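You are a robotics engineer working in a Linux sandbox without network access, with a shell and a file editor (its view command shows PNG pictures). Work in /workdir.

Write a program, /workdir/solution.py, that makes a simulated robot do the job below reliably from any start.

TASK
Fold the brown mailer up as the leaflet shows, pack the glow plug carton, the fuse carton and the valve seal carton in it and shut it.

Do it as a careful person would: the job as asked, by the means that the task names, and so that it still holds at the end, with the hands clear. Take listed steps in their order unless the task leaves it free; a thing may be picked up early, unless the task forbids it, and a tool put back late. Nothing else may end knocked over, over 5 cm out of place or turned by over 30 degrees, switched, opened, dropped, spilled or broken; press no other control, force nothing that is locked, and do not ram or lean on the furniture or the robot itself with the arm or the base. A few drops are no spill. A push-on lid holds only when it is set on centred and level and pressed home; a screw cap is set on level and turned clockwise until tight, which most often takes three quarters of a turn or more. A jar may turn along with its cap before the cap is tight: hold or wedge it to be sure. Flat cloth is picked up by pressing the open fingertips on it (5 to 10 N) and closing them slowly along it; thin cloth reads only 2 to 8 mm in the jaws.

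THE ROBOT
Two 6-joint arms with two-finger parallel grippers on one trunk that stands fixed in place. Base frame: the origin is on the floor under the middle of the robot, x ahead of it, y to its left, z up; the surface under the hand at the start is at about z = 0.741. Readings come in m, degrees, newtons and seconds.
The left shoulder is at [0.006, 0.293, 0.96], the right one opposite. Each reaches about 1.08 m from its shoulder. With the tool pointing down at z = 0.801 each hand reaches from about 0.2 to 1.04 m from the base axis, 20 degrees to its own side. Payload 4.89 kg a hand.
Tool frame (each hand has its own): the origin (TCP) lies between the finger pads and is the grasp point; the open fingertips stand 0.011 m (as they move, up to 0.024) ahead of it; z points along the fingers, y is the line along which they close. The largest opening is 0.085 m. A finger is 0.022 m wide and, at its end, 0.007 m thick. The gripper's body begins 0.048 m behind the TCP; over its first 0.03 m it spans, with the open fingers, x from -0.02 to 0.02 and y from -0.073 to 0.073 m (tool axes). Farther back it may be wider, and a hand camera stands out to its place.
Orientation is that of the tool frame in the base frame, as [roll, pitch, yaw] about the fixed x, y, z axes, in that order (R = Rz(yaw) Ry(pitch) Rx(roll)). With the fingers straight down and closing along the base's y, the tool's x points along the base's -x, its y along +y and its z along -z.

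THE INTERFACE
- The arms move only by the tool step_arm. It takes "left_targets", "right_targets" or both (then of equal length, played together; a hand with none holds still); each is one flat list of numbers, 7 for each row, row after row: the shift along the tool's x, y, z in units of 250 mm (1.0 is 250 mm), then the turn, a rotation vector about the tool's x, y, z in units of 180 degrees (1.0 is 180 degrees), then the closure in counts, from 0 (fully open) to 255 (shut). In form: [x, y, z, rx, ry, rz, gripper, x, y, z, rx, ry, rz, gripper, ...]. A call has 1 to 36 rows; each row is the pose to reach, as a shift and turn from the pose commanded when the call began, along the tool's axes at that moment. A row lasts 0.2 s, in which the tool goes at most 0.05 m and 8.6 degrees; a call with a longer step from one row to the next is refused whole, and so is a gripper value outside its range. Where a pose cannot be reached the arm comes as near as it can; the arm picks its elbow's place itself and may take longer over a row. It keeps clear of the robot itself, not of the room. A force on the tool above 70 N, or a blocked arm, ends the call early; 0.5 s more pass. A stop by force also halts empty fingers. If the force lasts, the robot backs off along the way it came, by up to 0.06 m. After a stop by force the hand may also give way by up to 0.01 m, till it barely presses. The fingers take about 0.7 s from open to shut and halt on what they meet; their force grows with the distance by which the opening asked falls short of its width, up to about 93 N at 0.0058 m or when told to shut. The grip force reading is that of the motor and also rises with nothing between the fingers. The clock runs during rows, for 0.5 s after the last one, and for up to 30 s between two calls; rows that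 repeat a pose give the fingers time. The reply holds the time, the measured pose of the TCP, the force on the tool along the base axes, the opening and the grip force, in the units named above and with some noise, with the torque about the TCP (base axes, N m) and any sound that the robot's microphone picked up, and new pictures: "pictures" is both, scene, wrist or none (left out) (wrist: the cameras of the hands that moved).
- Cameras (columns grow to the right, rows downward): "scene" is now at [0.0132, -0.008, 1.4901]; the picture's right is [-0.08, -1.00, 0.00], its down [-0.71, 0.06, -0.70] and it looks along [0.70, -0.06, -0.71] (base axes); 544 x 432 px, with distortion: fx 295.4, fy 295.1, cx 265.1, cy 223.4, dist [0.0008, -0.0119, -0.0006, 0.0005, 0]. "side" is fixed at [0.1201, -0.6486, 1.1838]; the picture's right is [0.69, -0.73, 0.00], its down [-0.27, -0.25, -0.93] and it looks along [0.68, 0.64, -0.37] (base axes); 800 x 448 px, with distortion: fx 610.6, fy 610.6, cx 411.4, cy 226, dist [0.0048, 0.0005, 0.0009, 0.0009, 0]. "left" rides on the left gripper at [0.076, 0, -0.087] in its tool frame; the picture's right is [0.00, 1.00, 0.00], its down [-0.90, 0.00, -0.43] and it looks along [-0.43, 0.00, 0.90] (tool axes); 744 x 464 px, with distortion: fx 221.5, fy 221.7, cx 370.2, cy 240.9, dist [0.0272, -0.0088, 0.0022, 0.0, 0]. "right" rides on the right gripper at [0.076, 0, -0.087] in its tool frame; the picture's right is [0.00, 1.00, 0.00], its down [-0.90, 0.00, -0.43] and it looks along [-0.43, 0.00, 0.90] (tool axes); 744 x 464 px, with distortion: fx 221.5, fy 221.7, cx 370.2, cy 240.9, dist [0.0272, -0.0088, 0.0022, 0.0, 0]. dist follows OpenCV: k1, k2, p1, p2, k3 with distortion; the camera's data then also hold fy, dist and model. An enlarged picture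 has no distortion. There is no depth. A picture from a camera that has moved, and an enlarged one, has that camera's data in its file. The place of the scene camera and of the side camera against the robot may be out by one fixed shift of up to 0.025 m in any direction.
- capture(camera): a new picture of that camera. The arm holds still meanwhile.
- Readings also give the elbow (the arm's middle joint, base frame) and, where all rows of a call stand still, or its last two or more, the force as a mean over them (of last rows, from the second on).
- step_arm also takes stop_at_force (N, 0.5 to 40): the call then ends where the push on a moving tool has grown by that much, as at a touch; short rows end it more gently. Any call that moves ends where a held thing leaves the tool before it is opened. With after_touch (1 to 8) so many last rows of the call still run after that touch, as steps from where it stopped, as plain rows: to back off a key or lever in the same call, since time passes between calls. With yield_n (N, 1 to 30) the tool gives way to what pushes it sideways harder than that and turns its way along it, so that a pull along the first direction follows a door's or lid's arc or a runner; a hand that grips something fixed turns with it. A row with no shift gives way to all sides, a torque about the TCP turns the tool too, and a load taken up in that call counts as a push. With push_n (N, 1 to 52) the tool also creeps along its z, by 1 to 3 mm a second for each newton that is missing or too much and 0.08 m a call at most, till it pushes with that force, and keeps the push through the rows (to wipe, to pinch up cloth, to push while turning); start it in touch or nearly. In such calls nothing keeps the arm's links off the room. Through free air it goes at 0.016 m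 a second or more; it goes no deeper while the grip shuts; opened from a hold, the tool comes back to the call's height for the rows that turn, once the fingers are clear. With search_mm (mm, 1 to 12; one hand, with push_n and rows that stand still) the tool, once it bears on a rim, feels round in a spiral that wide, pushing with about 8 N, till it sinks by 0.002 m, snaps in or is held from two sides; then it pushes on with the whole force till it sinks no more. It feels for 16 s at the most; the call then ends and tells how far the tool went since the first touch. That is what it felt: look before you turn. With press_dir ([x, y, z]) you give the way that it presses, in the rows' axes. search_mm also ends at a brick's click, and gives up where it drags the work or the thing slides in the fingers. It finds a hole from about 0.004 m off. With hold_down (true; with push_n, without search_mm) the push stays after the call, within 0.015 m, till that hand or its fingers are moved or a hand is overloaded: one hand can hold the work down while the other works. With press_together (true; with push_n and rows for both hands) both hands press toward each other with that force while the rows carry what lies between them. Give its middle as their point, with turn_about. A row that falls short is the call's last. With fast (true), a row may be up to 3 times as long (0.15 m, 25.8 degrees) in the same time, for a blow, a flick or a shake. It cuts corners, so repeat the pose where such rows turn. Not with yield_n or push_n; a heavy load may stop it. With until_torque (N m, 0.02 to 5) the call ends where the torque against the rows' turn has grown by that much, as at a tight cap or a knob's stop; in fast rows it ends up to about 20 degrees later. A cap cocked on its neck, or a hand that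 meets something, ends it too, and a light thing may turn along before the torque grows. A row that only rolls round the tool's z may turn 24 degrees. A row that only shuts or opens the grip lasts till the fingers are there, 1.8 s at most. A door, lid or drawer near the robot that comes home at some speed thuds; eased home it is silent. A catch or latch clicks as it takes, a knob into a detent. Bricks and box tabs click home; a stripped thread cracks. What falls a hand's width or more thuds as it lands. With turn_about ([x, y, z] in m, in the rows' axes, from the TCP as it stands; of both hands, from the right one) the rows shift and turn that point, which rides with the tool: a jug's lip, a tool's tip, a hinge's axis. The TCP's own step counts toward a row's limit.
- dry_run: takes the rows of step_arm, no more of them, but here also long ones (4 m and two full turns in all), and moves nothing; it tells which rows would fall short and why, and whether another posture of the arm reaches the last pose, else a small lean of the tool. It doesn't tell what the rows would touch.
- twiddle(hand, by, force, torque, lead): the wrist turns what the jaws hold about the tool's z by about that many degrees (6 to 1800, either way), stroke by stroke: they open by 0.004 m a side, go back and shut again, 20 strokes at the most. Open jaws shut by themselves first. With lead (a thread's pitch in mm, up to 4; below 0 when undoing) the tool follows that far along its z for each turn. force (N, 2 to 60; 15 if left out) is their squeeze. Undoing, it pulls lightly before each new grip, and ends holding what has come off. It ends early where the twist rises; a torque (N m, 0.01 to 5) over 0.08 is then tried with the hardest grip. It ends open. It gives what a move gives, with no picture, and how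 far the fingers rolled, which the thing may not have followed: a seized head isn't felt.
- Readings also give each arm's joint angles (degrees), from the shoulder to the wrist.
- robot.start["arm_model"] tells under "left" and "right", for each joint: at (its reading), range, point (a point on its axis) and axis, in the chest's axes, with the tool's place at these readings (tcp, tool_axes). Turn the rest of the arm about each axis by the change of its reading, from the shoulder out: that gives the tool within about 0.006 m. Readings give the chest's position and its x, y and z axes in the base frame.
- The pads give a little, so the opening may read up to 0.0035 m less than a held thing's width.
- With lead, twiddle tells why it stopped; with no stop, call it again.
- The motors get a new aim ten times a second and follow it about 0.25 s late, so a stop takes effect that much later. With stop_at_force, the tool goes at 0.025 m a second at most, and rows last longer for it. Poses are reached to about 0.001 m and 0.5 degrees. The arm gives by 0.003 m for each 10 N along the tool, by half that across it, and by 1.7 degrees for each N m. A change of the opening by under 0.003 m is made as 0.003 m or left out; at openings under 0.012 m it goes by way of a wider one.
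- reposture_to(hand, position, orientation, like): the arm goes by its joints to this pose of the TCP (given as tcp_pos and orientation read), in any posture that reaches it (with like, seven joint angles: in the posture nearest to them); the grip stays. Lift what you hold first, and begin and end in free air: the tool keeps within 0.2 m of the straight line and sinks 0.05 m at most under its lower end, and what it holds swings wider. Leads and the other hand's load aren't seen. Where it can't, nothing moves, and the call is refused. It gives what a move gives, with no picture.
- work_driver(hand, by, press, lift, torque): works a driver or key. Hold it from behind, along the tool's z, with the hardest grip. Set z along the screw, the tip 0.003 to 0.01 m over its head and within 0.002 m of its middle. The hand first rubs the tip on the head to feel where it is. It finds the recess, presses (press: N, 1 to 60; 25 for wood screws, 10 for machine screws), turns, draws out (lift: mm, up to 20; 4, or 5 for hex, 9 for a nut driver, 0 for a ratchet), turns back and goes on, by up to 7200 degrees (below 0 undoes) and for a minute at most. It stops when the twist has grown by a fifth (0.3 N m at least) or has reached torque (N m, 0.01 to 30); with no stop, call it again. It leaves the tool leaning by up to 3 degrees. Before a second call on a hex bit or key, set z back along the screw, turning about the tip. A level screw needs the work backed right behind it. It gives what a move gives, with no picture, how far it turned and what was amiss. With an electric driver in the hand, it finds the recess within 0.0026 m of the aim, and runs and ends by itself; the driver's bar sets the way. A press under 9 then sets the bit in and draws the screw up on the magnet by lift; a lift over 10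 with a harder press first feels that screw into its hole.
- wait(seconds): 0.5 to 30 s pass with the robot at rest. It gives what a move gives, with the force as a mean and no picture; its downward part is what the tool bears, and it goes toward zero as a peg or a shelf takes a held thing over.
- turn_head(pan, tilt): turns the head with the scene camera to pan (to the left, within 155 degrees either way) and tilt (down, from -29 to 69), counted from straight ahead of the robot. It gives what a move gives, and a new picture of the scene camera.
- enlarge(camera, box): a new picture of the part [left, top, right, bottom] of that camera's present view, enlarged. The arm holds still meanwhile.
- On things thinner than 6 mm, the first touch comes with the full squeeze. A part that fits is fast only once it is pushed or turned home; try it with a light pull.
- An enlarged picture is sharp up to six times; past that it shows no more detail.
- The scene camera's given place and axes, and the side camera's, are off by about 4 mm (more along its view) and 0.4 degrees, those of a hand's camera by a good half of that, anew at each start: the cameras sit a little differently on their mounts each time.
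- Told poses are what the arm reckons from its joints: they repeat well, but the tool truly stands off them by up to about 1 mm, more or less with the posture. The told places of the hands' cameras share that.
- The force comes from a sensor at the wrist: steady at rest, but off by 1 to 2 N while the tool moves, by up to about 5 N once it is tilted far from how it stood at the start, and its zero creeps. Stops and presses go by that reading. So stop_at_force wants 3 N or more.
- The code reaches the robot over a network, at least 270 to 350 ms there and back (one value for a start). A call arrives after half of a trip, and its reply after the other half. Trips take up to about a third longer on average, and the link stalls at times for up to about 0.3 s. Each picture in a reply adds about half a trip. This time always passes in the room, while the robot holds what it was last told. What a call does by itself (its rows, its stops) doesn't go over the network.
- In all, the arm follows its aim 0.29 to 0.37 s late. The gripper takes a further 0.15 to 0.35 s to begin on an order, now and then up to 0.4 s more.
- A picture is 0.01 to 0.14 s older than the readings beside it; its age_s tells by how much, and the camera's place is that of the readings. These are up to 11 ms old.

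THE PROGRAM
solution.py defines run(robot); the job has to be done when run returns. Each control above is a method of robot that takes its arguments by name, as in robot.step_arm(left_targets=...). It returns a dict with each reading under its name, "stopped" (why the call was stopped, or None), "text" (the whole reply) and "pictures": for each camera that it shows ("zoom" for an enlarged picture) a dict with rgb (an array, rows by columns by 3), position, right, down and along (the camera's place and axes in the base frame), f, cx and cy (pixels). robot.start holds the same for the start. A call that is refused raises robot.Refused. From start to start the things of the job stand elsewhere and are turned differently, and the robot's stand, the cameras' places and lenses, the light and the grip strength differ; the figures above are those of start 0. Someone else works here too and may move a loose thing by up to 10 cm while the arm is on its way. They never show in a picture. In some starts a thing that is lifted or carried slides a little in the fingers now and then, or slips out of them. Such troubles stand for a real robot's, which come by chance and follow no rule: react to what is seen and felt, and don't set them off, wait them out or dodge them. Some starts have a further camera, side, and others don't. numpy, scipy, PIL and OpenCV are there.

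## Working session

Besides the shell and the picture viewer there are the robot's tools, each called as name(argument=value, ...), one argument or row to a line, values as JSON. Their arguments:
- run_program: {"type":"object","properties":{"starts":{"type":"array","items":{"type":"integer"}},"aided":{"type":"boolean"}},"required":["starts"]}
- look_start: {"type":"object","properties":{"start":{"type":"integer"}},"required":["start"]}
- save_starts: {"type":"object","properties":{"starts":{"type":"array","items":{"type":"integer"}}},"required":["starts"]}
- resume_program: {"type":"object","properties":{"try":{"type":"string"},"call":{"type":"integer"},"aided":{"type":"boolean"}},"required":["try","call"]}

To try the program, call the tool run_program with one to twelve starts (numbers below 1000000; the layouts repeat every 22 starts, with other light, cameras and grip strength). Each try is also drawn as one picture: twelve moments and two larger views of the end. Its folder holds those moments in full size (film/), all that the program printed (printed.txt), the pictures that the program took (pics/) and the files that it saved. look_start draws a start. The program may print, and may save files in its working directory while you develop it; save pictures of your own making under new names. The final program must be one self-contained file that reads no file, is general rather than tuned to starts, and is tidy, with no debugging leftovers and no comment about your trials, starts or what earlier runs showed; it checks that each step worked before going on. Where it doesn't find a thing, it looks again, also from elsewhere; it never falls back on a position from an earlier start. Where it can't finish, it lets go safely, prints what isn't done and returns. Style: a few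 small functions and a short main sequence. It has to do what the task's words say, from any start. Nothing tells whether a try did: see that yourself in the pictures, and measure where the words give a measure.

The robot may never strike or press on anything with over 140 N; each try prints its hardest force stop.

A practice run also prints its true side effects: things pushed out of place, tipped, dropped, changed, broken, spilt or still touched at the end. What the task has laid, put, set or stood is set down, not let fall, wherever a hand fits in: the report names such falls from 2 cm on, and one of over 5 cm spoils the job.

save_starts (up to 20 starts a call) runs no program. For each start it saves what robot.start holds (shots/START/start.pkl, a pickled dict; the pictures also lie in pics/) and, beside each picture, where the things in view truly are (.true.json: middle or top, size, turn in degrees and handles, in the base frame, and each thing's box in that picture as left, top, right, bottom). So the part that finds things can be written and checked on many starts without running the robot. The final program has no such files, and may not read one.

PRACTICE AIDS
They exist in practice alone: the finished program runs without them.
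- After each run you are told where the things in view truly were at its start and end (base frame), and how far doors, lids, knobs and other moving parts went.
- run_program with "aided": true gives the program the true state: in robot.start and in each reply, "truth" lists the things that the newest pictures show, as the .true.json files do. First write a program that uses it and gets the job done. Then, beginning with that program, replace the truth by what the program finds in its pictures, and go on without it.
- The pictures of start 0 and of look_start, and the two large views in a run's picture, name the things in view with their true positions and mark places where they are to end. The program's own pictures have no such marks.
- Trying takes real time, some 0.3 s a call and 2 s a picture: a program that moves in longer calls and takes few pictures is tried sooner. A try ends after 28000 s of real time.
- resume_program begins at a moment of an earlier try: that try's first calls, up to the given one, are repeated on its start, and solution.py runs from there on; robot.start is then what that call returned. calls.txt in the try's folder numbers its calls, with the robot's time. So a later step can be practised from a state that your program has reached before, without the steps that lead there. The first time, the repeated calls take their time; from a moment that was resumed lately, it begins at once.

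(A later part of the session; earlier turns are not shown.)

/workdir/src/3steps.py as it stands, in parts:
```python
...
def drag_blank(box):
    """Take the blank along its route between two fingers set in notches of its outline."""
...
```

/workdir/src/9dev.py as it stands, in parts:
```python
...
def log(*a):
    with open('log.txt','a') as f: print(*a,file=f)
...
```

```bash
cd /workdir && cat src/4main.py src/9dev.py; cat mk.sh ex.sh raw.sh lg.sh; ls; ls runs | tail -20
```

```text
# ---------------------------------------------------------------- the job

def feel_table(box):
    """Take the table's height from a touch on the blank."""
    hand = "left" if box.origin[1] > 0 else "right"
    spot = Frame(box.arms, box.origin, -90)
    spot.go(hand, ((0, 0, 150), aim(15)), ((0, 0, 22), aim(15)), ((0, 0, 22), aim(15)))
    box.arms.tare(hand)
    if not spot.shift(hand, (0, 0, -40), step=2.5, stop_at_force=5):
        raise Unfinished("the table is not where it was seen")
    box.arms.bear(8, hand)
    place, attitude = box.arms.measured(hand)
    box.origin[2] = place[2] + attitude[2, 2] * tip_reach(0) - tip_radius(attitude) - CARD
    release(box, hand)


def survey(box):
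    """Find the blank and the table, and true the cameras on the blank's outline."""
    arms = box.arms
    look_round(arms, box.find_flat, "the mailer")
    feel_table(box)
    views = look_round(arms, lambda views: box.follow(views) > 0.4, "the mailer")
    above = Frame(arms, (min(box.origin[0], 800), *box.origin[1:]), -90)
    above.move({hand: [((SIDE[hand] * 150, 0, 200), aim(15, 0, 0, SIDE[hand]), 85)] * 3 for hand in HANDS})
    views += [arms.cameras[hand].view() for hand in HANDS]
    park(box, *HANDS)
    mounts = [unknown for camera in arms.cameras.values() for unknown in camera.unknowns()]
    box.fit(box.sights(views + box.views()), [(vars(box), "scale", 0.02), *mounts], blurs=(8, 4, 2, 1.5))
    box.table = Table(arms, (610, 0, box.origin[2]), -90)
    look_round(arms, box.table.find, "the table's edge")
    box.table.work_at(np.clip(box.origin[1], -50, 50))
    box.cartons = [Carton(box.table, name) for name in CARTONS]


def raise_walls(box):
    until(lambda: box.folds["back wall"] > 64, lambda: fold_back_wall(box), "the back wall is not raised")
    until(lambda: box.folds["front wall"] > 62, lambda: fold_front_wall(box), "the front wall is not raised")


def let_go(box):
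    """Set down what the hands hold, open them and draw them back along their fingers."""
    for hand in HANDS:
        (_, _, height), attitude, _ = box.tip(hand)
        if holds(box.arms, hand) and box.arms.opening(hand) > 20:
            box.shift(hand, (0, 0, -height), step=4, stop_at_force=4)
        if holds(box.arms, hand):
            box.arms.jaws(hand, min(85, box.arms.opening(hand) + 15))
        if height < 200:
            box.shift(hand, -90 * attitude[:, 2], step=5, stop_at_force=30)
    park(box, *HANDS)


def persist(stage, box):
    """Do a stage; after a mishap let go, see how the mailer stands and go on from there."""
    for _ in range(2):
        try:
            return stage(box)
        except Unfinished as mishap:
            print(f"Trying again, since {mishap}.")
        let_go(box)
        look_round(box.arms, lambda views: box.follow(views, box.free_creases(), (300, 60, 10)) > 0.3, "the mailer")
    stage(box)


def run(robot):
    box = Mailer(Arms(robot), (830, 0, TABLE_HEIGHT))
    job = {"folding the mailer": (survey, clear_way, raise_walls, prepare_sides, close_sides),
           "packing the cartons": (pack,),
           "shutting the mailer": (fold_lid_flaps, shut)}
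    try:
        for part in list(job):
            for stage in job[part]:
                persist(stage, box)
            del job[part]
    except (Unfinished, robot.Refused) as trouble:
        print(f"Not done: {', '.join(job)} ({trouble}).")
        with contextlib.suppress(Unfinished, robot.Refused):
            let_go(box)


# ---------------------------------------------------------------- development only
import pickle, sys, time, traceback
np.set_printoptions(precision=1, suppress=True, linewidth=220)
DEV=dict(call=0,replies=[],worst=np.zeros(3),notes=[])
def short(n): return ''.join(w[0] for w in n.split())
def log(*a):
    with open('log.txt','a') as f: print(*a,file=f)
def where():
    f=sys._getframe(1); out=[]
    while f and f.f_code.co_name not in('run','job'):
        if f.f_code.co_name not in('send','dev_send','move','go','shift','sweep','until','<lambda>','step','shots','jaws','look','dev_follow','dev_find','dev_measure','found','look_round','f'): out.append(f.f_code.co_name)
        f=f.f_back
    return '<'.join(out[:2])
class Counted:
    def __init__(s,robot): s.r=robot; s.start=robot.start; s.Refused=robot.Refused
    def __getattr__(s,n):
        def f(**k):
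            r=getattr(s.r,n)(**k); DEV['call']+=1; r['call']=DEV['call']
            if n=='step_arm': DEV['replies']=[]
            elif r.get('pictures'): DEV['replies'].append(r)
            return r
        return f
plain_send=Arms.send
def dev_send(s,batch,**o):
    n=plain_send(s,batch,**o); r=s.reading; B=DEV.get('box'); t=f"{DEV['call']} {r['clock']:.0f}s {where()}"
    for h in HANDS:
        F=vec(*r[h+'_ft_force'])
        if B is not None and (h in batch or np.abs(F).max()>7):
            p,R=s.measured(h); w=s.opening(h)
            t+=f" | {h[0]} {B.local(p+R[:,2]*tip_reach(w))} F{(F@turn(UP,B.yaw)).round().astype(int)}"+(f' w{w:.1f} g{s.squeeze(h):.0f}' if w>0.5 else '')
    odd=[l[:170] for l in r['text'].split('\n') if not l.startswith(('clock','left_','right_','chest','head','stops so')) and not any(k in l for k in('joints allow','as much as was asked'))]
    log(t,*(['!!']+odd if odd else [])); return n
Arms.send=dev_send
def truth(): return {t['name']:t for r in DEV['replies'][-3:] for t in r.get('truth') or []}
def shots(kind,thing,free=()):
    pics=[{**{k:v for k,v in c.items() if k!='rgb'},'name':n,'png':cv2.imencode('.png',c['rgb'])[1]} for r in DEV['replies'][-3:] for n,c in r['pictures'].items()]
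    with open('shots.pkl','ab') as f:
        pickle.dump(dict(kind=kind,call=DEV['call'],where=where(),free=free,truth=truth(),pics=pics,cams={n:(c.cast,c.error) for n,c in thing.arms.cameras.items()},
            prior={k:v for k,v in vars(thing).items() if k not in('arms','cartons','table')}),f)
def true_pose(T):
    m=T['brown mailer']; a=np.radians(m['yaw']); c=vec(*m['centre']); ang=[]
    for n,t in T.items():
        if 'outer wall' in n or ('wall top' in n and abs(t['centre'][2]-c[2])<0.01):
            d=vec(*t['pivot'])-c; b=np.arctan2(d[1],d[0])+(np.pi if 'left' in n else 0)
            ang.append((b-a+np.pi)%(2*np.pi)-np.pi)
    return c*1000,np.degrees(a+np.clip(np.mean(ang or [0]),-0.008,0.008))
def true_folds(T):
    now={n[13:]:t['now'] for n,t in T.items() if 'now' in t}
    if 'brown mailer' not in T: return now
    F=Frame(None,*true_pose(T))
    def piv(*ends): 
        p=[F.local(vec(*t['pivot'])*1000)[1:] for n,t in T.items() if n.endswith(ends) and 'pivot' in t]; return np.mean(p,0) if p else None
    for n,ends,sg in(('back wall',('back ear','mailer lid'),1),('front wall',('front ear',),-1)):
        p=piv(*ends)
        if n not in now and p is not None: now[n]=np.degrees(np.arctan2(p[1],sg*p[0]-56.5))
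    p=piv('wing','tuck flap')
    if 'lid' not in now and p is not None and 'back wall' in now:
        b=now['back wall']; now['lid']=wrap(np.degrees(np.arctan2(p[1]-68.7*sin(b),p[0]-56.5-68.7*cos(b)))-b)
    return now
plain_follow=Mailer.follow
def dev_follow(B,views,creases=(),*rest,**k):
    DEV['box']=B; shots('box',B,creases); was=B.variant(B.origin); q=plain_follow(B,views,creases,*rest,**k); T=truth(); tf=true_folds(T); e=''
    if 'brown mailer' in T: c,y=true_pose(T); e=vec(*-B.local(c)[:2],wrap(B.yaw-y)); DEV['worst']=np.maximum(DEV['worst'],np.abs(e)*('stage' in DEV))
    log(f"{DEV['call']}    LOOK {where()} q{q:.2f} moved {was.local(B.origin)[:2]} {B.yaw-was.yaw:.1f} err {e}",*[f'{short(n)}={a:.0f}/{tf.get(n,np.nan):.0f}' for n,a in B.folds.items() if n in creases or abs(a-was.folds[n])>4 or abs(a-tf.get(n,a))>(12 if 'top' in n or 'inner' in n else 6.5)])
    return q
Mailer.follow=dev_follow
plain_measure=Carton.measure
def dev_measure(C,views,*rest):
    if len(views)==1: shots('carton',C)
    q=plain_measure(C,views,*rest); t=truth().get(C.name+' carton'); e=''
    if t: e=vec(*C.local(vec(*t['centre'])*1000)[:2],wrap(C.yaw-t['yaw']+90,180),*(C.shape-vec(*t['size'])[[1,0,2]]*1000))
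    log('   carton',C.name,DEV['box'].local(C.origin)[:2].round(),round(C.yaw-DEV['box'].yaw),C.shape,f'q{q:.2f} err',e); return q
Carton.measure=dev_measure
plain_find=Carton.find
def dev_find(C,*a):
    C.area=None; r=plain_find(C,*a)
    if C.area is not None: log('   carton',C.name,'area in box',round(C.area))
    return r
Carton.find=dev_find
STAGES='clear_way raise_walls prepare_sides close_sides pack fold_lid_flaps shut'.split()
RESUME=None
def staged(name):
    plain=globals()[name]
    def f(box,*rest):
        A=box.arms; keep=A.robot,A.reading; A.robot=None; A.reading={k:v for k,v in A.reading.items() if k not in('pictures','truth')}
        for c in A.cameras.values(): c.last.rgb=c.last.rgb[...,:0].copy()
        with open(f'state_{name}{2 if DEV.get("stage")==name else ""}.pkl','wb') as out: pickle.dump((DEV['call'],box),out)
        A.robot,A.reading=keep; log(DEV['call'],'==== STAGE',name); DEV['stage']=name
        return plain(box,*rest)
    globals()[name]=f
for _n in STAGES: staged(_n)
import types; _m=sys.modules['sol']=types.ModuleType('sol')
for _n,_c in list(globals().items()):
    if isinstance(_c,type) and _c.__module__==Counted.__module__ and _c is not Counted: _c.__module__='sol'; setattr(_m,_n,_c)
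def resumed(robot):
    import base64
    DEV['call'],box=pickle.loads(base64.b64decode(RESUME[2])); box.arms.robot=robot; assert abs(robot.start.get('clock',0)-box.arms.reading['clock'])<8 or 'clock' not in robot.start; DEV.update(box=box)
    for n in STAGES[STAGES.index(RESUME[0]):STAGES.index(RESUME[1])+1]: persist(globals()[n],box)
job=run
def run(robot):
    try: (resumed if RESUME else job)(Counted(robot))
    except Exception: print(traceback.format_exc()[-700:])
    B=DEV['box']; print(DEV.get('stage'),DEV['call'],DEV['worst'],*[f'{short(n)}={a:.0f}' for n,a in B.folds.items() if abs(a-92)>8 and n!='floor'])
# mk.sh [RUN_startS FIRST_STAGE LAST_STAGE]
cd /workdir/src; cat 1core.py 2*.py 3steps.py 4main.py 9dev.py > ../solution.py
if [ -n "$1" ]; then echo "RESUME=('$2','${3:-shut}','$(base64 -w0 ../runs/$1/state_$2.pkl)')" >> ../solution.py; grep "STAGE $2" ../runs/$1/log.txt; fi
# ex.sh RUN_startS STAGE FILE : resume state of STAGE, then run experiment(box, table) from FILE
sh /workdir/mk.sh $1 $2 $2; cat $3 >> /workdir/solution.py; echo "$2=lambda box,*r: experiment(box)" >> /workdir/solution.py
# raw.sh FILE : run experiment(arms) from FILE with nothing else
sh /workdir/mk.sh; cat $1 >> /workdir/solution.py; echo "def run(robot): experiment(Arms(Counted(robot)))" >> /workdir/solution.py
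# lg.sh RUN START FROM TO [pattern]
f=$(find /workdir/runs/$1_start$2 -name log.txt); awk -v a=${3:-0} -v b=${4:-99999} '{ if ($1+0>0) n=$1+0; if (n>=a && n<=b) print }' $f | grep -E "${5:-.}" | grep -v "park<[^!]*$" | sed -E 's/\[ +/[/g; s/ +/ /g; s/\. / /g; s/\.\]/]/g' | cut -c1-${6:-210}
base.py
chk.py
ex.sh
geo.py
last.sh
lg.sh
main.py
mk.sh
model.py
off.py
old
old_base.py
pics
raw.sh
runs
shotlib.py
shots
solution.py
src
start0
steps.py
tmp
tools.py
vis.py
z.sh
059_start110
059_start111
059_start112
059_start113
059_start114
059_start116
059_start117
059_start118
059_start119
059_start120
059_start121
059_start122
060_start133
060_start134
061_start135
061_start136
061_start138
061_start139
061_start146
061_start148
```

```bash
cd /workdir && sh lg.sh 061 148 0 200 . 200 | head -120
```

```text
1 3s survey<persist
5 10s feel_table<survey
6 13s feel_table<survey
7 14s bear<feel_table
8 15s bear<feel_table
9 17s release<feel_table
11 24s survey<persist
14 LOOK survey<persist q0.69 moved [1.1 0 ] 0.0 err [-1.6 -4.7 0.2]
15 30s survey<persist | l [116.3 -95.6 199.8] F[-1 1 0] w85.2 g0 | r [-95.1 116.4 199.7] F[1 0 0] w85.2 g0
22 40s survey<persist | l [464.8 -107.9 334.1] F[1 0 -1] w85.2 g0 | r [183.9 172.8 333.8] F[-2 -1 -1] w85.2 g0
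25 ==== STAGE clear_way
26 43s look_for_cartons<clear_way | l [464.6 -107.9 334 ] F[1 0 -1] w85.2 g0 | r [183.7 172.7 333.7] F[-2 -1 -1] w85.2 g0
29 LOOK look_for_cartons<clear_way q0.74 moved [-0.1 -0 ] 0.0 err [-1 -1.3 0.1]
 carton valve seal [-378 85] 194 [45.9 65 16.6] q0.58 err [3 -1 1.3 -7.1 -1 -0.4]
 carton fuse [-237 255] 227 [49.1 73.8 16.4] q0.61 err [-1.8 0.4 4 1.1 -1.2 -0.6]
 carton glow plug [226 -260] 187 [30.5 109.3 19.1] q0.62 err [-1.8 -2.2 -0.2 -0.5 1.3 0.1]
30 50s take<handle | l [226.4 -259.9 59.7] F[1 0 0] w85.2 g0
 carton glow plug [228 -260] 187 [31.6 111.6 18.3] q0.79 err [0.2 -2.6 -0.5 0.6 3.6 -0.7]
32 52s take<handle | l [228.1 -259.7 27.7] F[0 -1 0] w52.4 g0
33 54s take<handle | l [228.2 -259.9 6.7] F[1 0 0] w52.4 g0
34 57s take<handle | l [228 -260.3 5.7] F[1 -1 0] w38.4 g0
35 59s close_gently<take | l [228.1 -260.4 5.9] F[1 -1 0] w40.4 g0
36 61s close_gently<take | l [228.1 -260.4 5.6] F[1 -1 0] w37.6 g0
37 63s close_gently<take | l [228.1 -260.4 5.8] F[1 -1 0] w39.6 g0
38 65s close_gently<take | l [228.1 -260.5 5.5] F[1 -1 0] w36.4 g0
39 67s close_gently<take | l [228.1 -260.4 5.8] F[1 -1 0] w39.1 g0
40 69s close_gently<take | l [228.1 -260.5 5.5] F[1 -1 0] w36.4 g0
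41 71s close_gently<take | l [228 -260.3 5.7] F[1 -1 0] w38.4 g0
42 73s close_gently<take | l [228 -260.4 5.3] F[1 -1 0] w35.2 g0
43 75s close_gently<take | l [228 -260.4 5.5] F[1 -1 0] w37.2 g0
44 77s close_gently<take | l [228 -260.5 5.3] F[1 -1 0] w34.3 g0
45 79s close_gently<take | l [228.1 -260.5 5.5] F[1 0 0] w36.4 g0
46 81s close_gently<take | l [228.1 -260.6 5.1] F[1 0 0] w33.1 g0
47 83s close_gently<take | l [228 -260.4 5.3] F[1 -1 0] w34.8 g0
48 84s close_gently<take | l [228 -260.5 5 ] F[1 0 0] w31.6 g0
49 87s close_gently<take | l [228 -260.5 5.2] F[1 0 0] w33.6 g0
50 89s close_gently<take | l [228 -260.5 5 ] F[1 0 0] w31.2 g1
51 91s close_gently<take | l [228 -260.5 5.2] F[1 0 0] w34.0 g0
52 93s close_gently<take | l [228 -260.5 5 ] F[1 0 0] w31.2 g0
53 95s close_gently<take | l [228 -260.5 5.1] F[1 0 0] w32.9 g0
54 96s close_gently<take | l [228 -260.5 4.9] F[1 0 0] w30.7 g4
55 98s take<handle | l [228.3 -260.5 35.3] F[0 -1 -1] w30.7 g5
56 101s carry<set_down | l [305.9 -352.2 34.1] F[0 1 -1] w30.7 g5
57 104s set_down<aside | l [306.3 -351.8 4.7] F[0 0 0] w30.7 g4
58 105s set_down<aside | l [306.5 -351.7 5.3] F[1 0 0] w37.6 g0
59 107s set_down<aside | l [323.4 -338.7 87.3] F[1 1 -1] w37.6 g0
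61 113s look_for_cartons<handle | l [465.8 -109.3 334 ] F[0 0 -1] w85.2 g0 | r [183.5 172 334.1] F[-2 -1 -1] w85.2 g0
64 LOOK look_for_cartons<handle q0.73 moved [-0.1 -0.1] -0.0 err [-1.1 -1.3 0.1]
 carton valve seal [-378 85] 195 [45.7 65.5 16.7] q0.58 err [2.9 -0.9 1.5 -7.3 -0.5 -0.3]
 carton fuse [-237 255] 225 [47.6 74.3 16.3] q0.60 err [-1.9 0.4 1.8 -0.4 -0.7 -0.7]
 carton glow plug [307 -354] 129 [32.9 109.9 17.8] q0.63 err [2.6 -4.1 0.4 1.9 1.9 -1.2]
64 ==== STAGE raise_walls
65 119s visit<drag_blank | l [165.6 -34.6 23.2] F[-1 1 0] w60.4 g0 | r [-64.1 243.4 23.2] F[0 0 0] w59.5 g0
66 122s visit<drag_blank | l [161.8 -29.8 3.6] F[1 0 3] w60.4 g1 | r [-59.3 238.3 3.1] F[0 2 2] w60.0 g1
67 131s visit<drag_blank | l [247.1 -50.5 2.8] F[2 1 1] w60.4 g1 | r [-43.3 132.3 2.7] F[-2 2 0] w60.0 g1
68 132s drag_blank<lay_at_edge | l [124.2 -114.7 3.1] F[0 2 -1] w60.4 g0 | r [99.8 232.2 2.6] F[1 0 -1] w59.5 g0
69 134s release<drag_blank | l [124.6 -114.8 32.2] F[0 1 -1] w60.4 g0 | r [100.2 232.4 32.4] F[0 0 -1] w59.5 g0
73 LOOK drag_blank<lay_at_edge q0.15 moved [76.9 -14.1] 0.1 err [69.6 -19.8 35.8]
76 LOOK drag_blank<lay_at_edge q0.17 moved [36.8 2.8] 9.5 err [102.2 -34.3 45.2]
79 LOOK drag_blank<lay_at_edge q0.17 moved [0.4 -0.1] 0.1 err [102.5 -34.7 45.4]
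81 148s persist | l [31.6 -324.7 334.3] F[1 -1 -1] w85.2 g0 | r [162.5 52.6 334.3] F[-1 1 -1] w85.2 g0
84 LOOK persist q0.72 moved [-104.7 35.1] -45.6 err [-1.8 -1.2 -0.2] fw=0/0 bw=0/-0 l=0/0 tf=0/-0 lfe=0/nan lbe=0/nan low=0/nan llw=0/nan rfe=0/0 rbe=0/-0 row=0/-0 rlw=0/-0
84 ==== STAGE raise_walls
85 158s visit<drag_blank | l [166.5 -35.4 22.6] F[0 1 0] w60.0 g0 | r [-64.3 243.1 23.3] F[0 0 0] w59.5 g0
86 160s visit<drag_blank | l [161.7 -30.9 3.3] F[1 0 2] w60.4 g1 | r [-59.8 238.5 2.7] F[-1 1 2] w59.5 g1
87 164s visit<drag_blank | l [155.9 -15.3 3.1] F[0 0 3] w60.4 g2 | r [-88.4 227 2.5] F[-3 2 0] w59.5 g0
88 165s drag_blank<lay_at_edge | l [113.1 -105 3.3] F[0 2 3] w60.0 g1 | r [71.6 241 2.9] F[0 0 0] w59.5 g0
89 167s release<drag_blank | l [113.8 -106.6 32.5] F[1 2 0] w60.0 g0 | r [71.6 241.3 32.3] F[0 0 -1] w59.5 g0
93 LOOK drag_blank<lay_at_edge q0.17 moved [97.6 -2.2] 10.6 err [99.6 -27.8 43.8]
96 LOOK drag_blank<lay_at_edge q0.17 moved [-0.4 -0 ] -0.0 err [99.2 -27.8 43.8]
99 LOOK drag_blank<lay_at_edge q0.17 moved [0.8 0.1] 0.1 err [100 -27.9 43.9]
101 181s persist | l [14.3 -340.3 334.4] F[1 0 0] w85.2 g0 | r [174.1 24.7 334.8] F[-2 1 -1] w84.8 g0
104 LOOK persist q0.78 moved [-101.7 29.5] -44.3 err [-2.3 -0 -0.4] fw=0/0 bw=0/-0 l=0/-0 tf=0/0 lfe=0/nan lbe=0/nan low=0/nan llw=0/nan rfe=0/0 rbe=0/0 row=0/-0 rlw=0/0
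104 ==== STAGE raise_walls
105 190s visit<drag_blank | l [166.3 -35.5 23 ] F[-1 1 0] w60.7 g0 | r [-105.5 202.3 23.8] F[0 0 0] w60.0 g0
106 192s visit<drag_blank | l [160.9 -31 3.2] F[2 0 3] w60.7 g1 | r [-100.3 196.7 3.2] F[0 0 -1] w60.0 g0
107 195s visit<drag_blank | l [152.8 -6.8 2.7] F[2 1 2] w60.7 g1 | r [-133.9 181.1 3.7] F[-2 2 -1] w60.0 g1
108 197s drag_blank<lay_at_edge | l [126.4 -80.2 2.7] F[0 2 0] w60.7 g0 | r [-27.5 233.2 4 ] F[0 0 -1] w60.0 g0
109 198s release<drag_blank | l [126.9 -80.4 32.7] F[0 2 0] w60.7 g0 | r [-27.3 233.5 33.4] F[0 0 -1] w60.0 g0
113 LOOK drag_blank<lay_at_edge q0.80 moved [-7.8 9.9] -23.4 err [-1.5 0.2 -0.3]
114 206s visit<drag_blank | l [164.6 -34.6 23.2] F[-1 2 1] w60.7 g0 | r [-106.4 202.1 23.7] F[0 0 -1] w60.0 g0
115 209s visit<drag_blank | l [159.9 -30.1 3.3] F[1 0 3] w60.7 g1 | r [-101.1 197.2 2.9] F[-1 0 1] w60.0 g1
116 214s visit<drag_blank | l [169.3 30.2 3.5] F[0 -1 3] w60.7 g2 | r [-160 135.9 2.8] F[-1 2 2] w60.4 g1
117 215s drag_blank<lay_at_edge | l [162.8 -32.1 1.8] F[0 2 0] w60.7 g0 | r [-103.8 200.2 2.9] F[1 -1 0] w60.0 g0
118 217s release<drag_blank | l [162.7 -32.4 32.2] F[1 1 0] w60.7 g0 | r [-104.1 200.4 32.1] F[0 0 -1] w60.0 g0
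122 LOOK drag_blank<lay_at_edge q0.80 moved [3.6 2 ] -1.5 err [-1.1 -0.1 -0.1]
123 226s visit<drag_blank | l [165.9 -34.4 22.2] F[1 1 0] w60.7 g0 | r [-105.5 202.9 23.1] F[0 0 0] w60.0 g0
124 228s visit<drag_blank | l [161 -29.8 1.3] F[0 1 0] w60.7 g0 | r [-100.8 197.5 3.1] F[-1 1 1] w60.0 g1
125 229s visit<drag_blank | l [160.4 -29.6 1.4] F[15 4 3] w60.4 g0 | r [-106 195.7 2.9] F[1 0 1] w60.0 g0
126 230s drag_blank<lay_at_edge | l [166.6 -30.9 0.6] F[7 4 1] w60.7 g0 | r [-103 200.6 3.2] F[0 -1 0] w60.0 g0
127 232s release<drag_blank | l [163.9 -32.5 31.3] F[0 1 0] w60.7 g0 | r [-103.2 200.8 32.5] F[0 0 -1] w60.0 g0
131 LOOK drag_blank<lay_at_edge q0.79 moved [5.8 1 ] -0.2 err [-1.1 0.5 -0.3]
132 241s visit<drag_blank | l [167 -34.1 23.4] F[0 1 0] w60.7 g0 | r [-104.7 201.1 22.9] F[0 0 0] w60.0 g0
133 243s visit<drag_blank | l [162.5 -29.7 2.4] F[0 2 0] w60.7 g0 | r [-99.8 196.7 3 ] F[-1 1 2] w60.0 g1
134 245s visit<drag_blank | l [156.5 -30.1 3.3] F[3 1 3] w60.7 g1 | r [-105 195.1 3.2] F[0 1 2] w60.0 g1
135 246s drag_blank<lay_at_edge | l [164.7 -32.8 3.3] F[-1 2 3] w60.7 g0 | r [-102.1 198.7 3 ] F[2 -1 2] w60.0 g0
136 248s release<drag_blank | l [165.2 -33.2 32.3] F[0 1 0] w60.7 g0 | r [-102.3 199 31.7] F[0 0 -1] w60.0 g0
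140 LOOK drag_blank<lay_at_edge q0.80 moved [4.3 0.1] -0.2 err [-0.9 0.4 -0 ]
141 256s visit<drag_blank | l [165.6 -34.7 23.4] F[1 1 0] w60.7 g0 | r [-105.1 202.3 23.8] F[0 0 -1] w60.0 g0
142 259s visit<drag_blank | l [162.2 -30.1 1.9] F[5 -2 2] w60.7 g2 | r [-100.4 196.9 3.2] F[0 0 -1] w60.0 g0
143 260s visit<drag_blank | l [156.1 -29.8 3.5] F[0 1 1] w60.7 g0 | r [-105 196.9 3.4] F[1 -1 0] w60.0 g0
144 262s drag_blank<lay_at_edge | l [163 -32 3.3] F[-1 2 4] w60.7 g0 | r [-103.5 199.8 3.4] F[0 0 0] w60.0 g0
145 263s release<drag_blank | l [164.3 -32.7 32.7] F[0 2 -1] w60.7 g0 | r [-103.8 199.8 32.8] F[0 0 -2] w60.0 g0
149 LOOK drag_blank<lay_at_edge q0.80 moved [2.6 0.5] -0.3 err [-0.9 0.5 -0.4]
150 272s visit<drag_blank | l [165.9 -33.9 22.4] F[0 2 0] w60.7 g0 | r [-104.3 203.2 22.6] F[0 0 0] w60.0 g0
151 274s visit<drag_blank | l [163.3 -32.3 0.9] F[11 -10 3] w61.6 g6 | r [-99.5 198.7 2.9] F[-1 0 1] w60.0 g0
152 276s visit<drag_blank | l [163.1 -32.2 0.8] F[18 -9 3] w61.2 g6 | r [-102.2 197.7 3 ] F[1 0 1] w60.0 g0
153 277s drag_blank<lay_at_edge | l [166.6 -32.2 1.1] F[11 0 2] w60.7 g2 | r [-102 201.3 2.9] F[1 -1 1] w60.0 g1
154 279s release<drag_blank | l [163.2 -32.2 31.6] F[0 2 0] w60.7 g0 | r [-102.3 201.5 31.7] F[0 0 -1] w60.0 g0
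158 LOOK drag_blank<lay_at_edge q0.80 moved [3 0.4] 0.0 err [-1 0.6 -0.4]
159 287s visit<drag_blank | l [165.7 -33.9 23.1] F[0 2 1] w60.7 g0 | r [-105.7 202 23.7] F[0 0 0] w60.0 g0
160 290s visit<drag_blank | l [161.2 -29.4 3.3] F[1 2 3] w60.7 g0 | r [-100.5 197.1 3.3] F[-1 0 2] w60.0 g0
161 291s visit<drag_blank | l [157.9 -29.6 3.5] F[2 2 3] w60.7 g0 | r [-103.5 196.9 3.1] F[2 1 2] w60.0 g1
162 292s drag_blank<lay_at_edge | l [163.5 -32.8 3.2] F[-1 2 4] w60.7 g0 | r [-103.6 199.9 3 ] F[2 -1 2] w60.0 g0
163 294s release<drag_blank | l [164.4 -32.5 32.5] F[1 1 0] w60.7 g0 | r [-103.7 200.2 32.7] F[0 0 -1] w60.0 g0
167 LOOK drag_blank<lay_at_edge q0.80 moved [2.8 0.5] -0.0 err [-1.2 0.7 -0.4]
168 303s visit<drag_blank | l [166.2 -33.2 23.5] F[0 1 1] w60.7 g0 | r [-105.2 202.9 23.2] F[1 -1 0] w60.0 g0
169 305s visit<drag_blank | l [163.8 -31.3 2.2] F[9 -8 2] w61.2 g6 | r [-100.7 198.2 3.3] F[0 2 1] w60.0 g1
170 307s visit<drag_blank | l [163.6 -31.2 2.2] F[16 -7 3] w61.2 g5 | r [-102.9 197 3.2] F[1 1 2] w60.0 g0
171 308s drag_blank<lay_at_edge | l [166.7 -31 2.3] F[9 -1 1] w60.7 g2 | r [-102.5 200.8 3.3] F[2 -1 2] w60.0 g0
```

```bash
cd /workdir && grep -E "^(67|87|107|116|125|134|143) " runs/061_start148/log.txt | cut -c1-500; echo; grep -n "" runs/061_start148/calls.txt | sed -n '66,69p' | cut -c1-300; ls runs/061_start148 runs/061_start148/film; sh lg.sh 061 146 0 140 "drag|LOOK|STAGE" 200 | head -60
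```

```text
67 131s visit<drag_blank | l [247.1 -50.5   2.8] F[2 1 1] w60.4 g1 | r [-43.3 132.3   2.7] F[-2  2  0] w60.0 g1
87 164s visit<drag_blank | l [155.9 -15.3   3.1] F[0 0 3] w60.4 g2 | r [-88.4 227.    2.5] F[-3  2  0] w59.5 g0
107 195s visit<drag_blank | l [152.8  -6.8   2.7] F[2 1 2] w60.7 g1 | r [-133.9  181.1    3.7] F[-2  2 -1] w60.0 g1
116 214s visit<drag_blank | l [169.3  30.2   3.5] F[ 0 -1  3] w60.7 g2 | r [-160.   135.9    2.8] F[-1  2  2] w60.4 g1
125 229s visit<drag_blank | l [160.4 -29.6   1.4] F[15  4  3] w60.4 g0 | r [-106.   195.7    2.9] F[1 0 1] w60.0 g0
134 245s visit<drag_blank | l [156.5 -30.1   3.3] F[3 1 3] w60.7 g1 | r [-105.   195.1    3.2] F[0 1 2] w60.0 g1
143 260s visit<drag_blank | l [156.1 -29.8   3.5] F[0 1 1] w60.7 g0 | r [-105.   196.9    3.4] F[ 1 -1  0] w60.0 g0

66:66 121.8 s step_arm
67:67 131.3 s step_arm
68:68 132.5 s step_arm
69:69 134.3 s step_arm
runs/061_start148:
calls.txt
film
film.png
log.txt
pics
printed.txt
shots.pkl
solution.py
state_clear_way.pkl
state_raise_walls.pkl
state_raise_walls2.pkl

runs/061_start148/film:
00_0s.png
01_20s.png
02_40s.png
03_57s.png
04_81s.png
05_104s.png
06_131s.png
07_158s.png
08_192s.png
09_226s.png
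10_287s.png
11_348s.png
14 LOOK survey<persist q0.77 moved [-0.3 0.3] -0.0 err [1.2 2.9 0.4]
25 ==== STAGE clear_way
29 LOOK look_for_cartons<clear_way q0.77 moved [0.2 0.2] 0.0 err [-0.1 1.9 0.3]
88 LOOK look_for_cartons<handle q0.77 moved [0.1 -0.1] 0.0 err [0 1.7 0.3]
```

View /workdir/runs/061_start148/film.png

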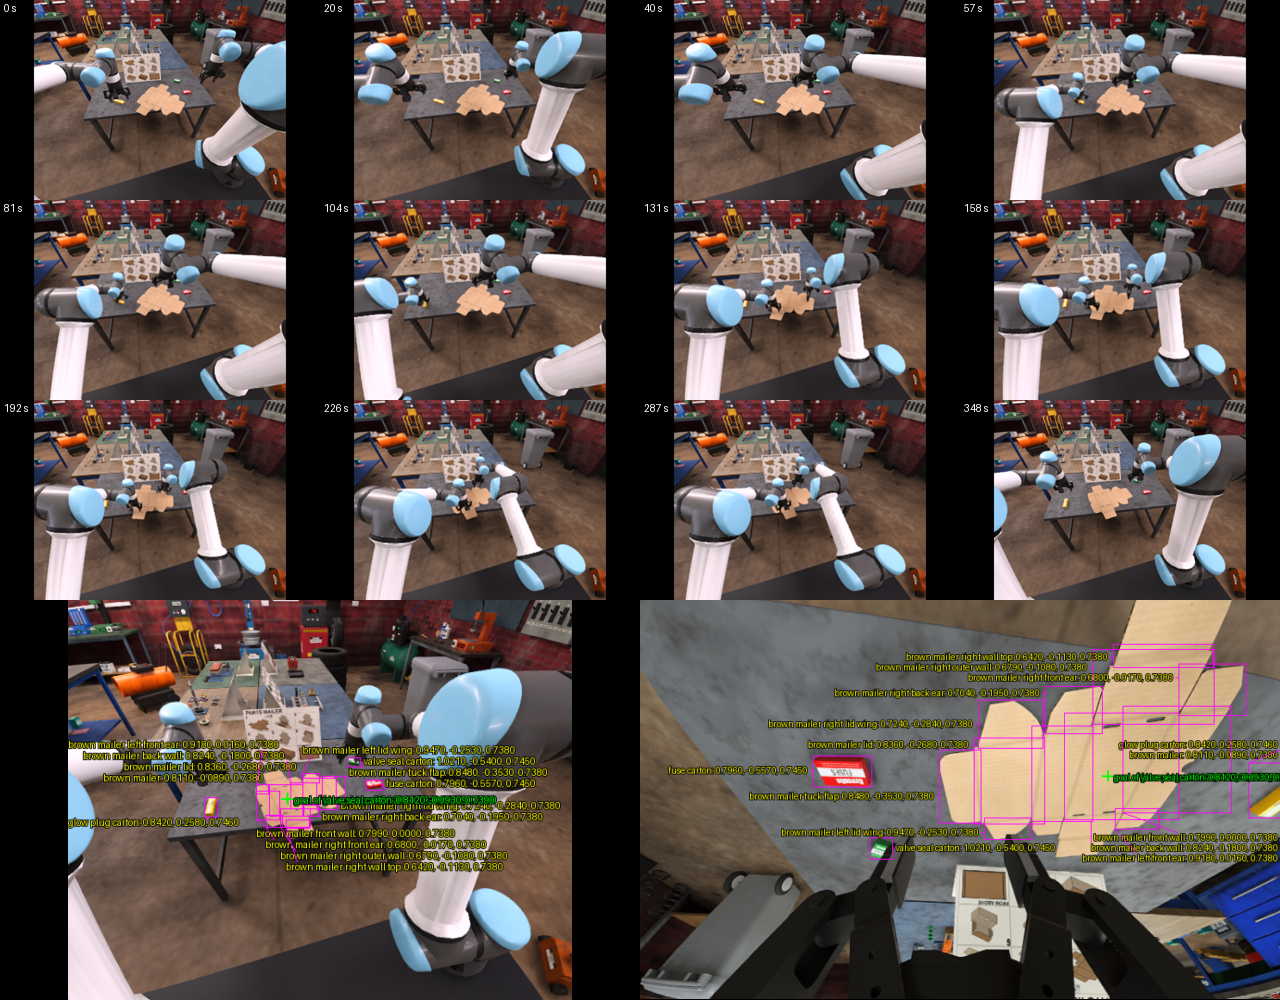

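```bash
cd /workdir && sh lg.sh 061 146 130 300 "drag|LOOK|STAGE" 200 | head -60
```

```text
151 LOOK look_for_cartons<handle q0.77 moved [-0 0.1] 0.0 err [-0 1.8 0.3]
151 ==== STAGE raise_walls
152 292s visit<drag_blank | l [64.8 242.7 22.9] F[0 0 1] w60.1 g0 | r [-165.7 -33.9 22.5] F[0 -1 0] w59.6 g0
153 295s visit<drag_blank | l [60.4 238.2 2.9] F[2 2 3] w60.3 g0 | r [-161.1 -29 2.8] F[-1 -1 2] w60.1 g1
154 306s visit<drag_blank | l [154.8 219.2 2.6] F[2 0 1] w60.3 g0 | r [-181.1 153.6 3 ] F[0 -1 0] w62.4 g0
155 308s drag_blank<lay_at_edge | l [-93.2 234.7 2.7] F[-1 0 1] w60.1 g0 | r [-101.1 -111.7 2.1] F[-2 -1 4] w60.1 g0
156 309s release<drag_blank | l [-93.4 235.7 32.1] F[0 0 0] w60.1 g0 | r [-100.8 -111.9 32 ] F[0 -1 0] w60.1 g0
160 LOOK drag_blank<lay_at_edge q0.17 moved [-68.1 -44.2] 1.2 err [-72.2 -49.8 -37.1]
163 LOOK drag_blank<lay_at_edge q0.18 moved [10.2 1.1] 2.3 err [-64 -46.2 -34.8]
166 LOOK drag_blank<lay_at_edge q0.18 moved [1.2 -0.2] 0.2 err [-62.9 -46.1 -34.6]
171 LOOK persist q0.70 moved [62.6 46.8] 34.6 err [0.1 0.8 0.1] fw=0/0 bw=0/-0 l=0/-0 tf=0/0 lfe=0/0 lbe=0/0 low=0/-0 llw=0/0 rfe=0/nan rbe=0/nan row=0/nan rlw=0/0
171 ==== STAGE raise_walls
172 332s visit<drag_blank | l [104.6 201.9 23.7] F[0 1 1] w60.8 g0 | r [-165.5 -36.6 21.4] F[0 -1 0] w59.6 g0
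173 335s visit<drag_blank | l [99.7 196.9 3.2] F[2 1 3] w61.2 g1 | r [-160.3 -32 2.2] F[-2 -1 3] w60.1 g2
174 338s visit<drag_blank | l [146.9 182.9 3.3] F[3 2 0] w61.2 g1 | r [-140.4 -3.4 1.6] F[-4 -1 2] w60.3 g2
175 340s drag_blank<lay_at_edge | l [26.1 232.3 3.1] F[-1 0 0] w60.8 g0 | r [-127.4 -79.6 2.3] F[1 1 2] w60.3 g0
176 342s release<drag_blank | l [25.9 232.3 33 ] F[0 1 0] w60.8 g0 | r [-128.1 -80.1 31.2] F[0 0 0] w60.3 g0
180 LOOK drag_blank<lay_at_edge q0.78 moved [3.4 7.3] 23.0 err [-0.3 0.9 0 ]
181 352s visit<drag_blank | l [105.1 202.4 23.7] F[0 0 1] w60.8 g0 | r [-125.5 -75.8 22.7] F[0 0 0] w60.3 g0
182 354s visit<drag_blank | l [100.1 197.3 2.9] F[0 1 1] w60.8 g0 | r [-121 -70.9 2.6] F[-1 -2 3] w60.3 g1
183 360s visit<drag_blank | l [167.2 120.3 3 ] F[3 1 1] w61.2 g1 | r [-160.9 3.7 0.9] F[-3 -2 0] w60.8 g1
184 361s drag_blank<lay_at_edge | l [102.5 200.4 2.8] F[0 0 1] w60.8 g0 | r [-123.1 -73.7 1.9] F[0 0 0] w60.3 g0
185 363s release<drag_blank | l [102.8 200.6 33.2] F[-1 0 0] w60.8 g0 | r [-123.4 -74 31.2] F[0 -1 0] w60.3 g0
189 LOOK drag_blank<lay_at_edge q0.73 moved [-6.8 1.1] 1.2 err [-1.1 0.1 0.1]
190 372s visit<drag_blank | l [-165.8 35.2 23.3] F[0 0 1] w60.8 g0 | r [125.5 -74.8 26.9] F[0 -1 0] w60.3 g0
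191 375s visit<drag_blank | l [-161.2 30.7 2.7] F[-2 2 3] w61.2 g1 | r [120.5 -69.6 5.5] F[0 -1 0] w60.3 g0
192 387s visit<drag_blank | l [-109.5 127 3.1] F[0 2 4] w61.2 g1 | r [-93.5 -170.6 3.1] F[0 0 0] w60.3 g0
193 388s drag_blank<lay_at_edge | l [-163.6 32.5 2.9] F[1 -2 3] w60.8 g0 | r [122.3 -72.9 2.7] F[1 0 -1] w60.3 g0
194 390s release<drag_blank | l [-164.7 32.5 31.9] F[0 0 0] w60.8 g0 | r [122.1 -72.7 32.2] F[0 0 0] w60.3 g0
198 LOOK drag_blank<lay_at_edge q0.68 moved [-1 4.9] 1.8 err [-0.4 -0.6 -0.3]
199 399s visit<drag_blank | l [-125.1 75.8 23.2] F[0 0 1] w60.8 g0 | r [124.3 75.7 23.1] F[1 0 0] w60.3 g0
200 401s visit<drag_blank | l [-120.9 71.4 3.2] F[-2 0 3] w61.2 g0 | r [119.4 70.9 2.7] F[1 0 0] w60.3 g0
201 406s visit<drag_blank | l [-118 70.4 3.2] F[-3 0 3] w61.2 g1 | r [122.3 61.7 2.8] F[0 -1 0] w60.3 g0
202 407s drag_blank<lay_at_edge | l [-123.5 73.8 2.9] F[0 -2 3] w60.8 g0 | r [122.5 73.4 2.7] F[-1 -1 1] w60.3 g0
203 409s release<drag_blank | l [-123.4 74 32.8] F[0 -1 -1] w60.8 g0 | r [123 73.3 32.3] F[0 0 0] w60.3 g0
207 LOOK drag_blank<lay_at_edge q0.67 moved [-2.5 0.4] 0.1 err [-0.5 -0.2 -0 ]
225 LOOK fold_back_wall<raise_walls q0.60 moved [0.9 -1.6] 2.8 err [-0.4 0.2 -0.2] bw=71/70 l=1/2
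242 LOOK fold_front_wall<raise_walls q0.66 moved [0 5.9] -3.8 err [-0.2 0.1 -0.2] fw=66/68
242 ==== STAGE prepare_sides
250 LOOK shove<prepare_side q0.56 moved [-0.2 4.7] -0.6 err [-0.2 0.2 -0.1] fw=59/59 bw=64/64
268 LOOK fold_ears<prepare_side q0.41 moved [0.1 0.6] -0.1 err [-0.1 -0.2 -0.2] lfe=79/78 lbe=80/81
277 LOOK crease_side<prepare_side q0.42 moved [0.1 3 ] -1.4 err [0.8 0.8 -0.4] low=41/nan
283 LOOK prepare_side<prepare_sides q0.52 moved [-0.4 -1.3] 0.1 err [-0.5 0.5 -0.3]
```

```bash
cd /workdir && ls -d runs/*start14 runs/*start16 runs/*start36 runs/*start38 2>/dev/null; for r in $(ls -d runs/*start16 | tail -2); do echo $r; grep -E "drag" $r/log.txt | grep -E "visit|LOOK" | sed -E 's/\[ +/[/g; s/ +/ /g' | cut -c1-200 | head -30; grep -n "stop_at_force=18" $r/solution.py; done; cat tmp/simdrag.py
```

```text
runs/016_start16
runs/036_start14
runs/036_start16
runs/037_start14
runs/038_start14
runs/039_start14
runs/040_start14
runs/041_start14
runs/041_start16
runs/043_start14
runs/044_start14
runs/044_start16
runs/054_start14
runs/055_start14
runs/041_start16
41 70s visit<drag_blank | l [165.8 -76.2 20.6] F[0 0 0] w9.2 g0 | r [-105.4 244.4 20.3] F[0 -1 1] w7.9 g0
42 72s visit<drag_blank | l [161.3 -71.2 0.6] F[0 0 0] w9.2 g0 | r [-100. 238.8 0.7] F[-1 0 1] w7.9 g0
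43 78s visit<drag_blank | l [276.4 -21.6 1.2] F[0 0 0] w9.2 g0 | r [-118.4 58. 3. ] F[0 1 6] w7.9 g0 !! right hand out of reach, approached as far as the arm can: row 24 (row 24: joint 6 at its end (1
47 LOOK true_box<drag_blank moved [4.4 10.8 2.1] -28.3
48 90s visit<drag_blank | l [166.2 -75.3 20.6] F[1 0 0] w9.2 g0 | r [-104.6 244.8 20.5] F[0 0 0] w7.9 g0
49 92s visit<drag_blank | l [161.7 -70.3 0.1] F[0 0 0] w9.2 g0 | r [-100.3 239. 0.3] F[-1 0 1] w7.9 g0
50 95s visit<drag_blank | l [181.2 -0.4 30.1] F[0 0 0] w9.2 g0 | r [-202.1 155.4 30.6] F[0 0 0] w7.9 g0
54 LOOK true_box<drag_blank moved [3.6 1.6 2.1] -1.6
55 106s visit<drag_blank | l [-167. -75.7 25.4] F[1 0 0] w9.2 g0 | r [165.7 75.6 21. ] F[0 0 0] w7.9 g0
56 108s visit<drag_blank | l [-161.9 -70.8 5.5] F[1 0 0] w9.2 g0 | r [160.7 70.9 1.3] F[1 0 1] w7.9 g0
57 114s visit<drag_blank | l [71.7 -207.8 30.7] F[0 0 0] w9.2 g0 | r [54.8 152.1 30.9] F[0 0 0] w7.9 g0
61 LOOK true_box<drag_blank moved [3.3 14. 2.1] -3.4
62 126s visit<drag_blank | l [-166.5 74.1 19.3] F[0 0 0] w9.2 g0 | r [166.8 74.9 19.8] F[0 0 1] w7.9 g0
63 128s visit<drag_blank | l [-161.9 70.1 0.5] F[-1 1 2] w9.7 g0 | r [162.4 70.4 0.3] F[0 0 0] w7.9 g0
64 130s visit<drag_blank | l [-170.6 48. 29.4] F[0 -1 -1] w9.2 g0 | r [158.1 69. 30. ] F[0 0 0] w7.9 g0
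68 LOOK true_box<drag_blank moved [4.7 2.1 2.1] 0.2
runs/044_start16
40 66s visit<drag_blank | l [165.7 -35.1 23.2] F[0 0 0] w60.1 g0 | r [-63.2 242.9 22.9] F[-1 0 1] w60.5 g0
41 68s visit<drag_blank | l [161.3 -30.4 3.9] F[0 0 0] w60.1 g0 | r [-58.6 238.1 3.3] F[0 0 1] w60.5 g0
42 84s visit<drag_blank | l [200.3 27. 5.6] F[0 0 4] w60.5 g1 | r [-144.6 3.2 6.4] F[0 0 1] w60.5 g0
48 LOOK true_box<drag_blank moved [21.2 6.8 2. ] -12.3
49 97s visit<drag_blank | l [124.7 -75.2 23.3] F[0 0 0] w60.1 g0 | r [-105.7 202.4 23.9] F[0 1 1] w60.5 g0
50 99s visit<drag_blank | l [119.7 -69.7 4. ] F[0 0 0] w60.1 g0 | r [-100.8 197.1 4.1] F[0 1 1] w60.5 g0
51 105s visit<drag_blank | l [140.9 -28.9 4.4] F[1 0 0] w60.1 g0 | r [-168.5 128.7 6.3] F[1 2 4] w60.7 g1
57 LOOK true_box<drag_blank moved [-2.6 13.4 2. ] -4.5
58 116s visit<drag_blank | l [-124.8 -76.3 27.2] F[2 1 0] w60.1 g0 | r [166.2 34.2 23.5] F[0 0 1] w60.5 g0
59 119s visit<drag_blank | l [-118.7 -70.5 8.4] F[2 1 -1] w60.1 g0 | r [160.8 28.6 4.5] F[1 1 1] w60.5 g0
60 130s visit<drag_blank | l [97.9 -183.3 3.5] F[0 -1 0] w60.5 g0 | r [113.3 114.4 5.3] F[0 1 4] w60.7 g1
66 LOOK true_box<drag_blank moved [8.6 21.6 2. ] -5.1
67 142s visit<drag_blank | l [-124.2 74.8 23.2] F[1 0 0] w60.1 g0 | r [125.5 74.7 22.8] F[0 0 1] w60.5 g0
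68 144s visit<drag_blank | l [-119.3 70.1 3.6] F[0 0 0] w60.1 g0 | r [120.2 69.4 3.4] F[1 0 1] w60.5 g0
69 146s visit<drag_blank | l [-132.1 36.4 3.6] F[1 0 -1] w60.1 g0 | r [106.6 57.9 3.7] F[1 0 0] w60.5 g0
75 LOOK true_box<drag_blank moved [3.9 1. 2. ] 0.2
import sys,pickle; sys.path.insert(0,'/workdir')
from solution import *
L=pickle.load(open('/workdir/tmp/lay.pkl','rb'))
def sim(o,yaw,x0,k):
    box=Frame(None,o,yaw); y=np.clip(o[1],-50,50); table=Frame(None,(x0+k*y,y,o[2]),-90-np.degrees(np.arctan(k))); out=[round(min(table.local(box.at(np.c_[p[3],np.zeros(len(p[3]))]))[:,1].max() for p in PANELS.values()))]
    for i in range(8):
        u,v,_=table.local(box.origin)
        if abs(u)<30 and abs(v-63)<4 and abs(wrap(box.yaw-table.yaw))<1.5: return out
        places=route(box,table); n=max(NOTCH_PAIRS,key=lambda p:stroke(places,p)[:2]); c,p,cams=stroke(places,n)
        if c<2: return out+['STUCK',(round(u),round(v),round(box.yaw))]
        lean=max(np.degrees(np.arcsin(abs(in_notch(h,b,x,cm)[1][2,0]))) for h,x,cm in zip(HANDS,n,cams) for b in places[:c])
        out.append(''.join('ABD'[[-58.5,58.5,226].index(x[1])] for x in n)+f'{c}/{len(places)}{"p" if p else ""}'+(f'L{lean:.0f}' if lean>1 else '')); box=places[c-1]
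    return out+['MANY']
for s,l in L.items(): print(s,l['o'][:2],l['yaw'],round(l['x0']),*sim(l['o'],l['yaw'],l['x0'],l['k']))
rng=np.random.default_rng(0); bad=0
for i in range(50):
    x0=rng.uniform(565,665); a=(vec(x0+rng.uniform(90,250),rng.uniform(-150,150),740),rng.uniform(-180,180),x0,rng.uniform(-.12,.12)); r=sim(*a)
    if 'STUCK' in r or 'MANY' in r: bad+=1; print(a[0],round(a[1]),round(x0),r)
print(bad)
```

```bash
cd /workdir && python3 - <<'E'
import re
p='src/9dev.py'; s=open(p).read()
s=s.replace("""    log(t,*(['!!']+odd if odd else [])); return n""","""    if r['stopped']: odd=[l for l in odd if r['stopped'][:30] not in l]+['STOP '+r['stopped'].replace('as much as was asked','ASKED')[:150]]
    log(t,*(['!!']+odd if odd else [])); return n""")
open(p,'w').write(s)
E
cat > tmp/e1.py <<'E'
def experiment(box):
    try: drag_blank(box)
    except Unfinished as e: print(e)
E
sh ex.sh 061_start148 raise_walls tmp/e1.py
```

```text
64 ==== STAGE raise_walls
84 ==== STAGE raise_walls
104 ==== STAGE raise_walls
```

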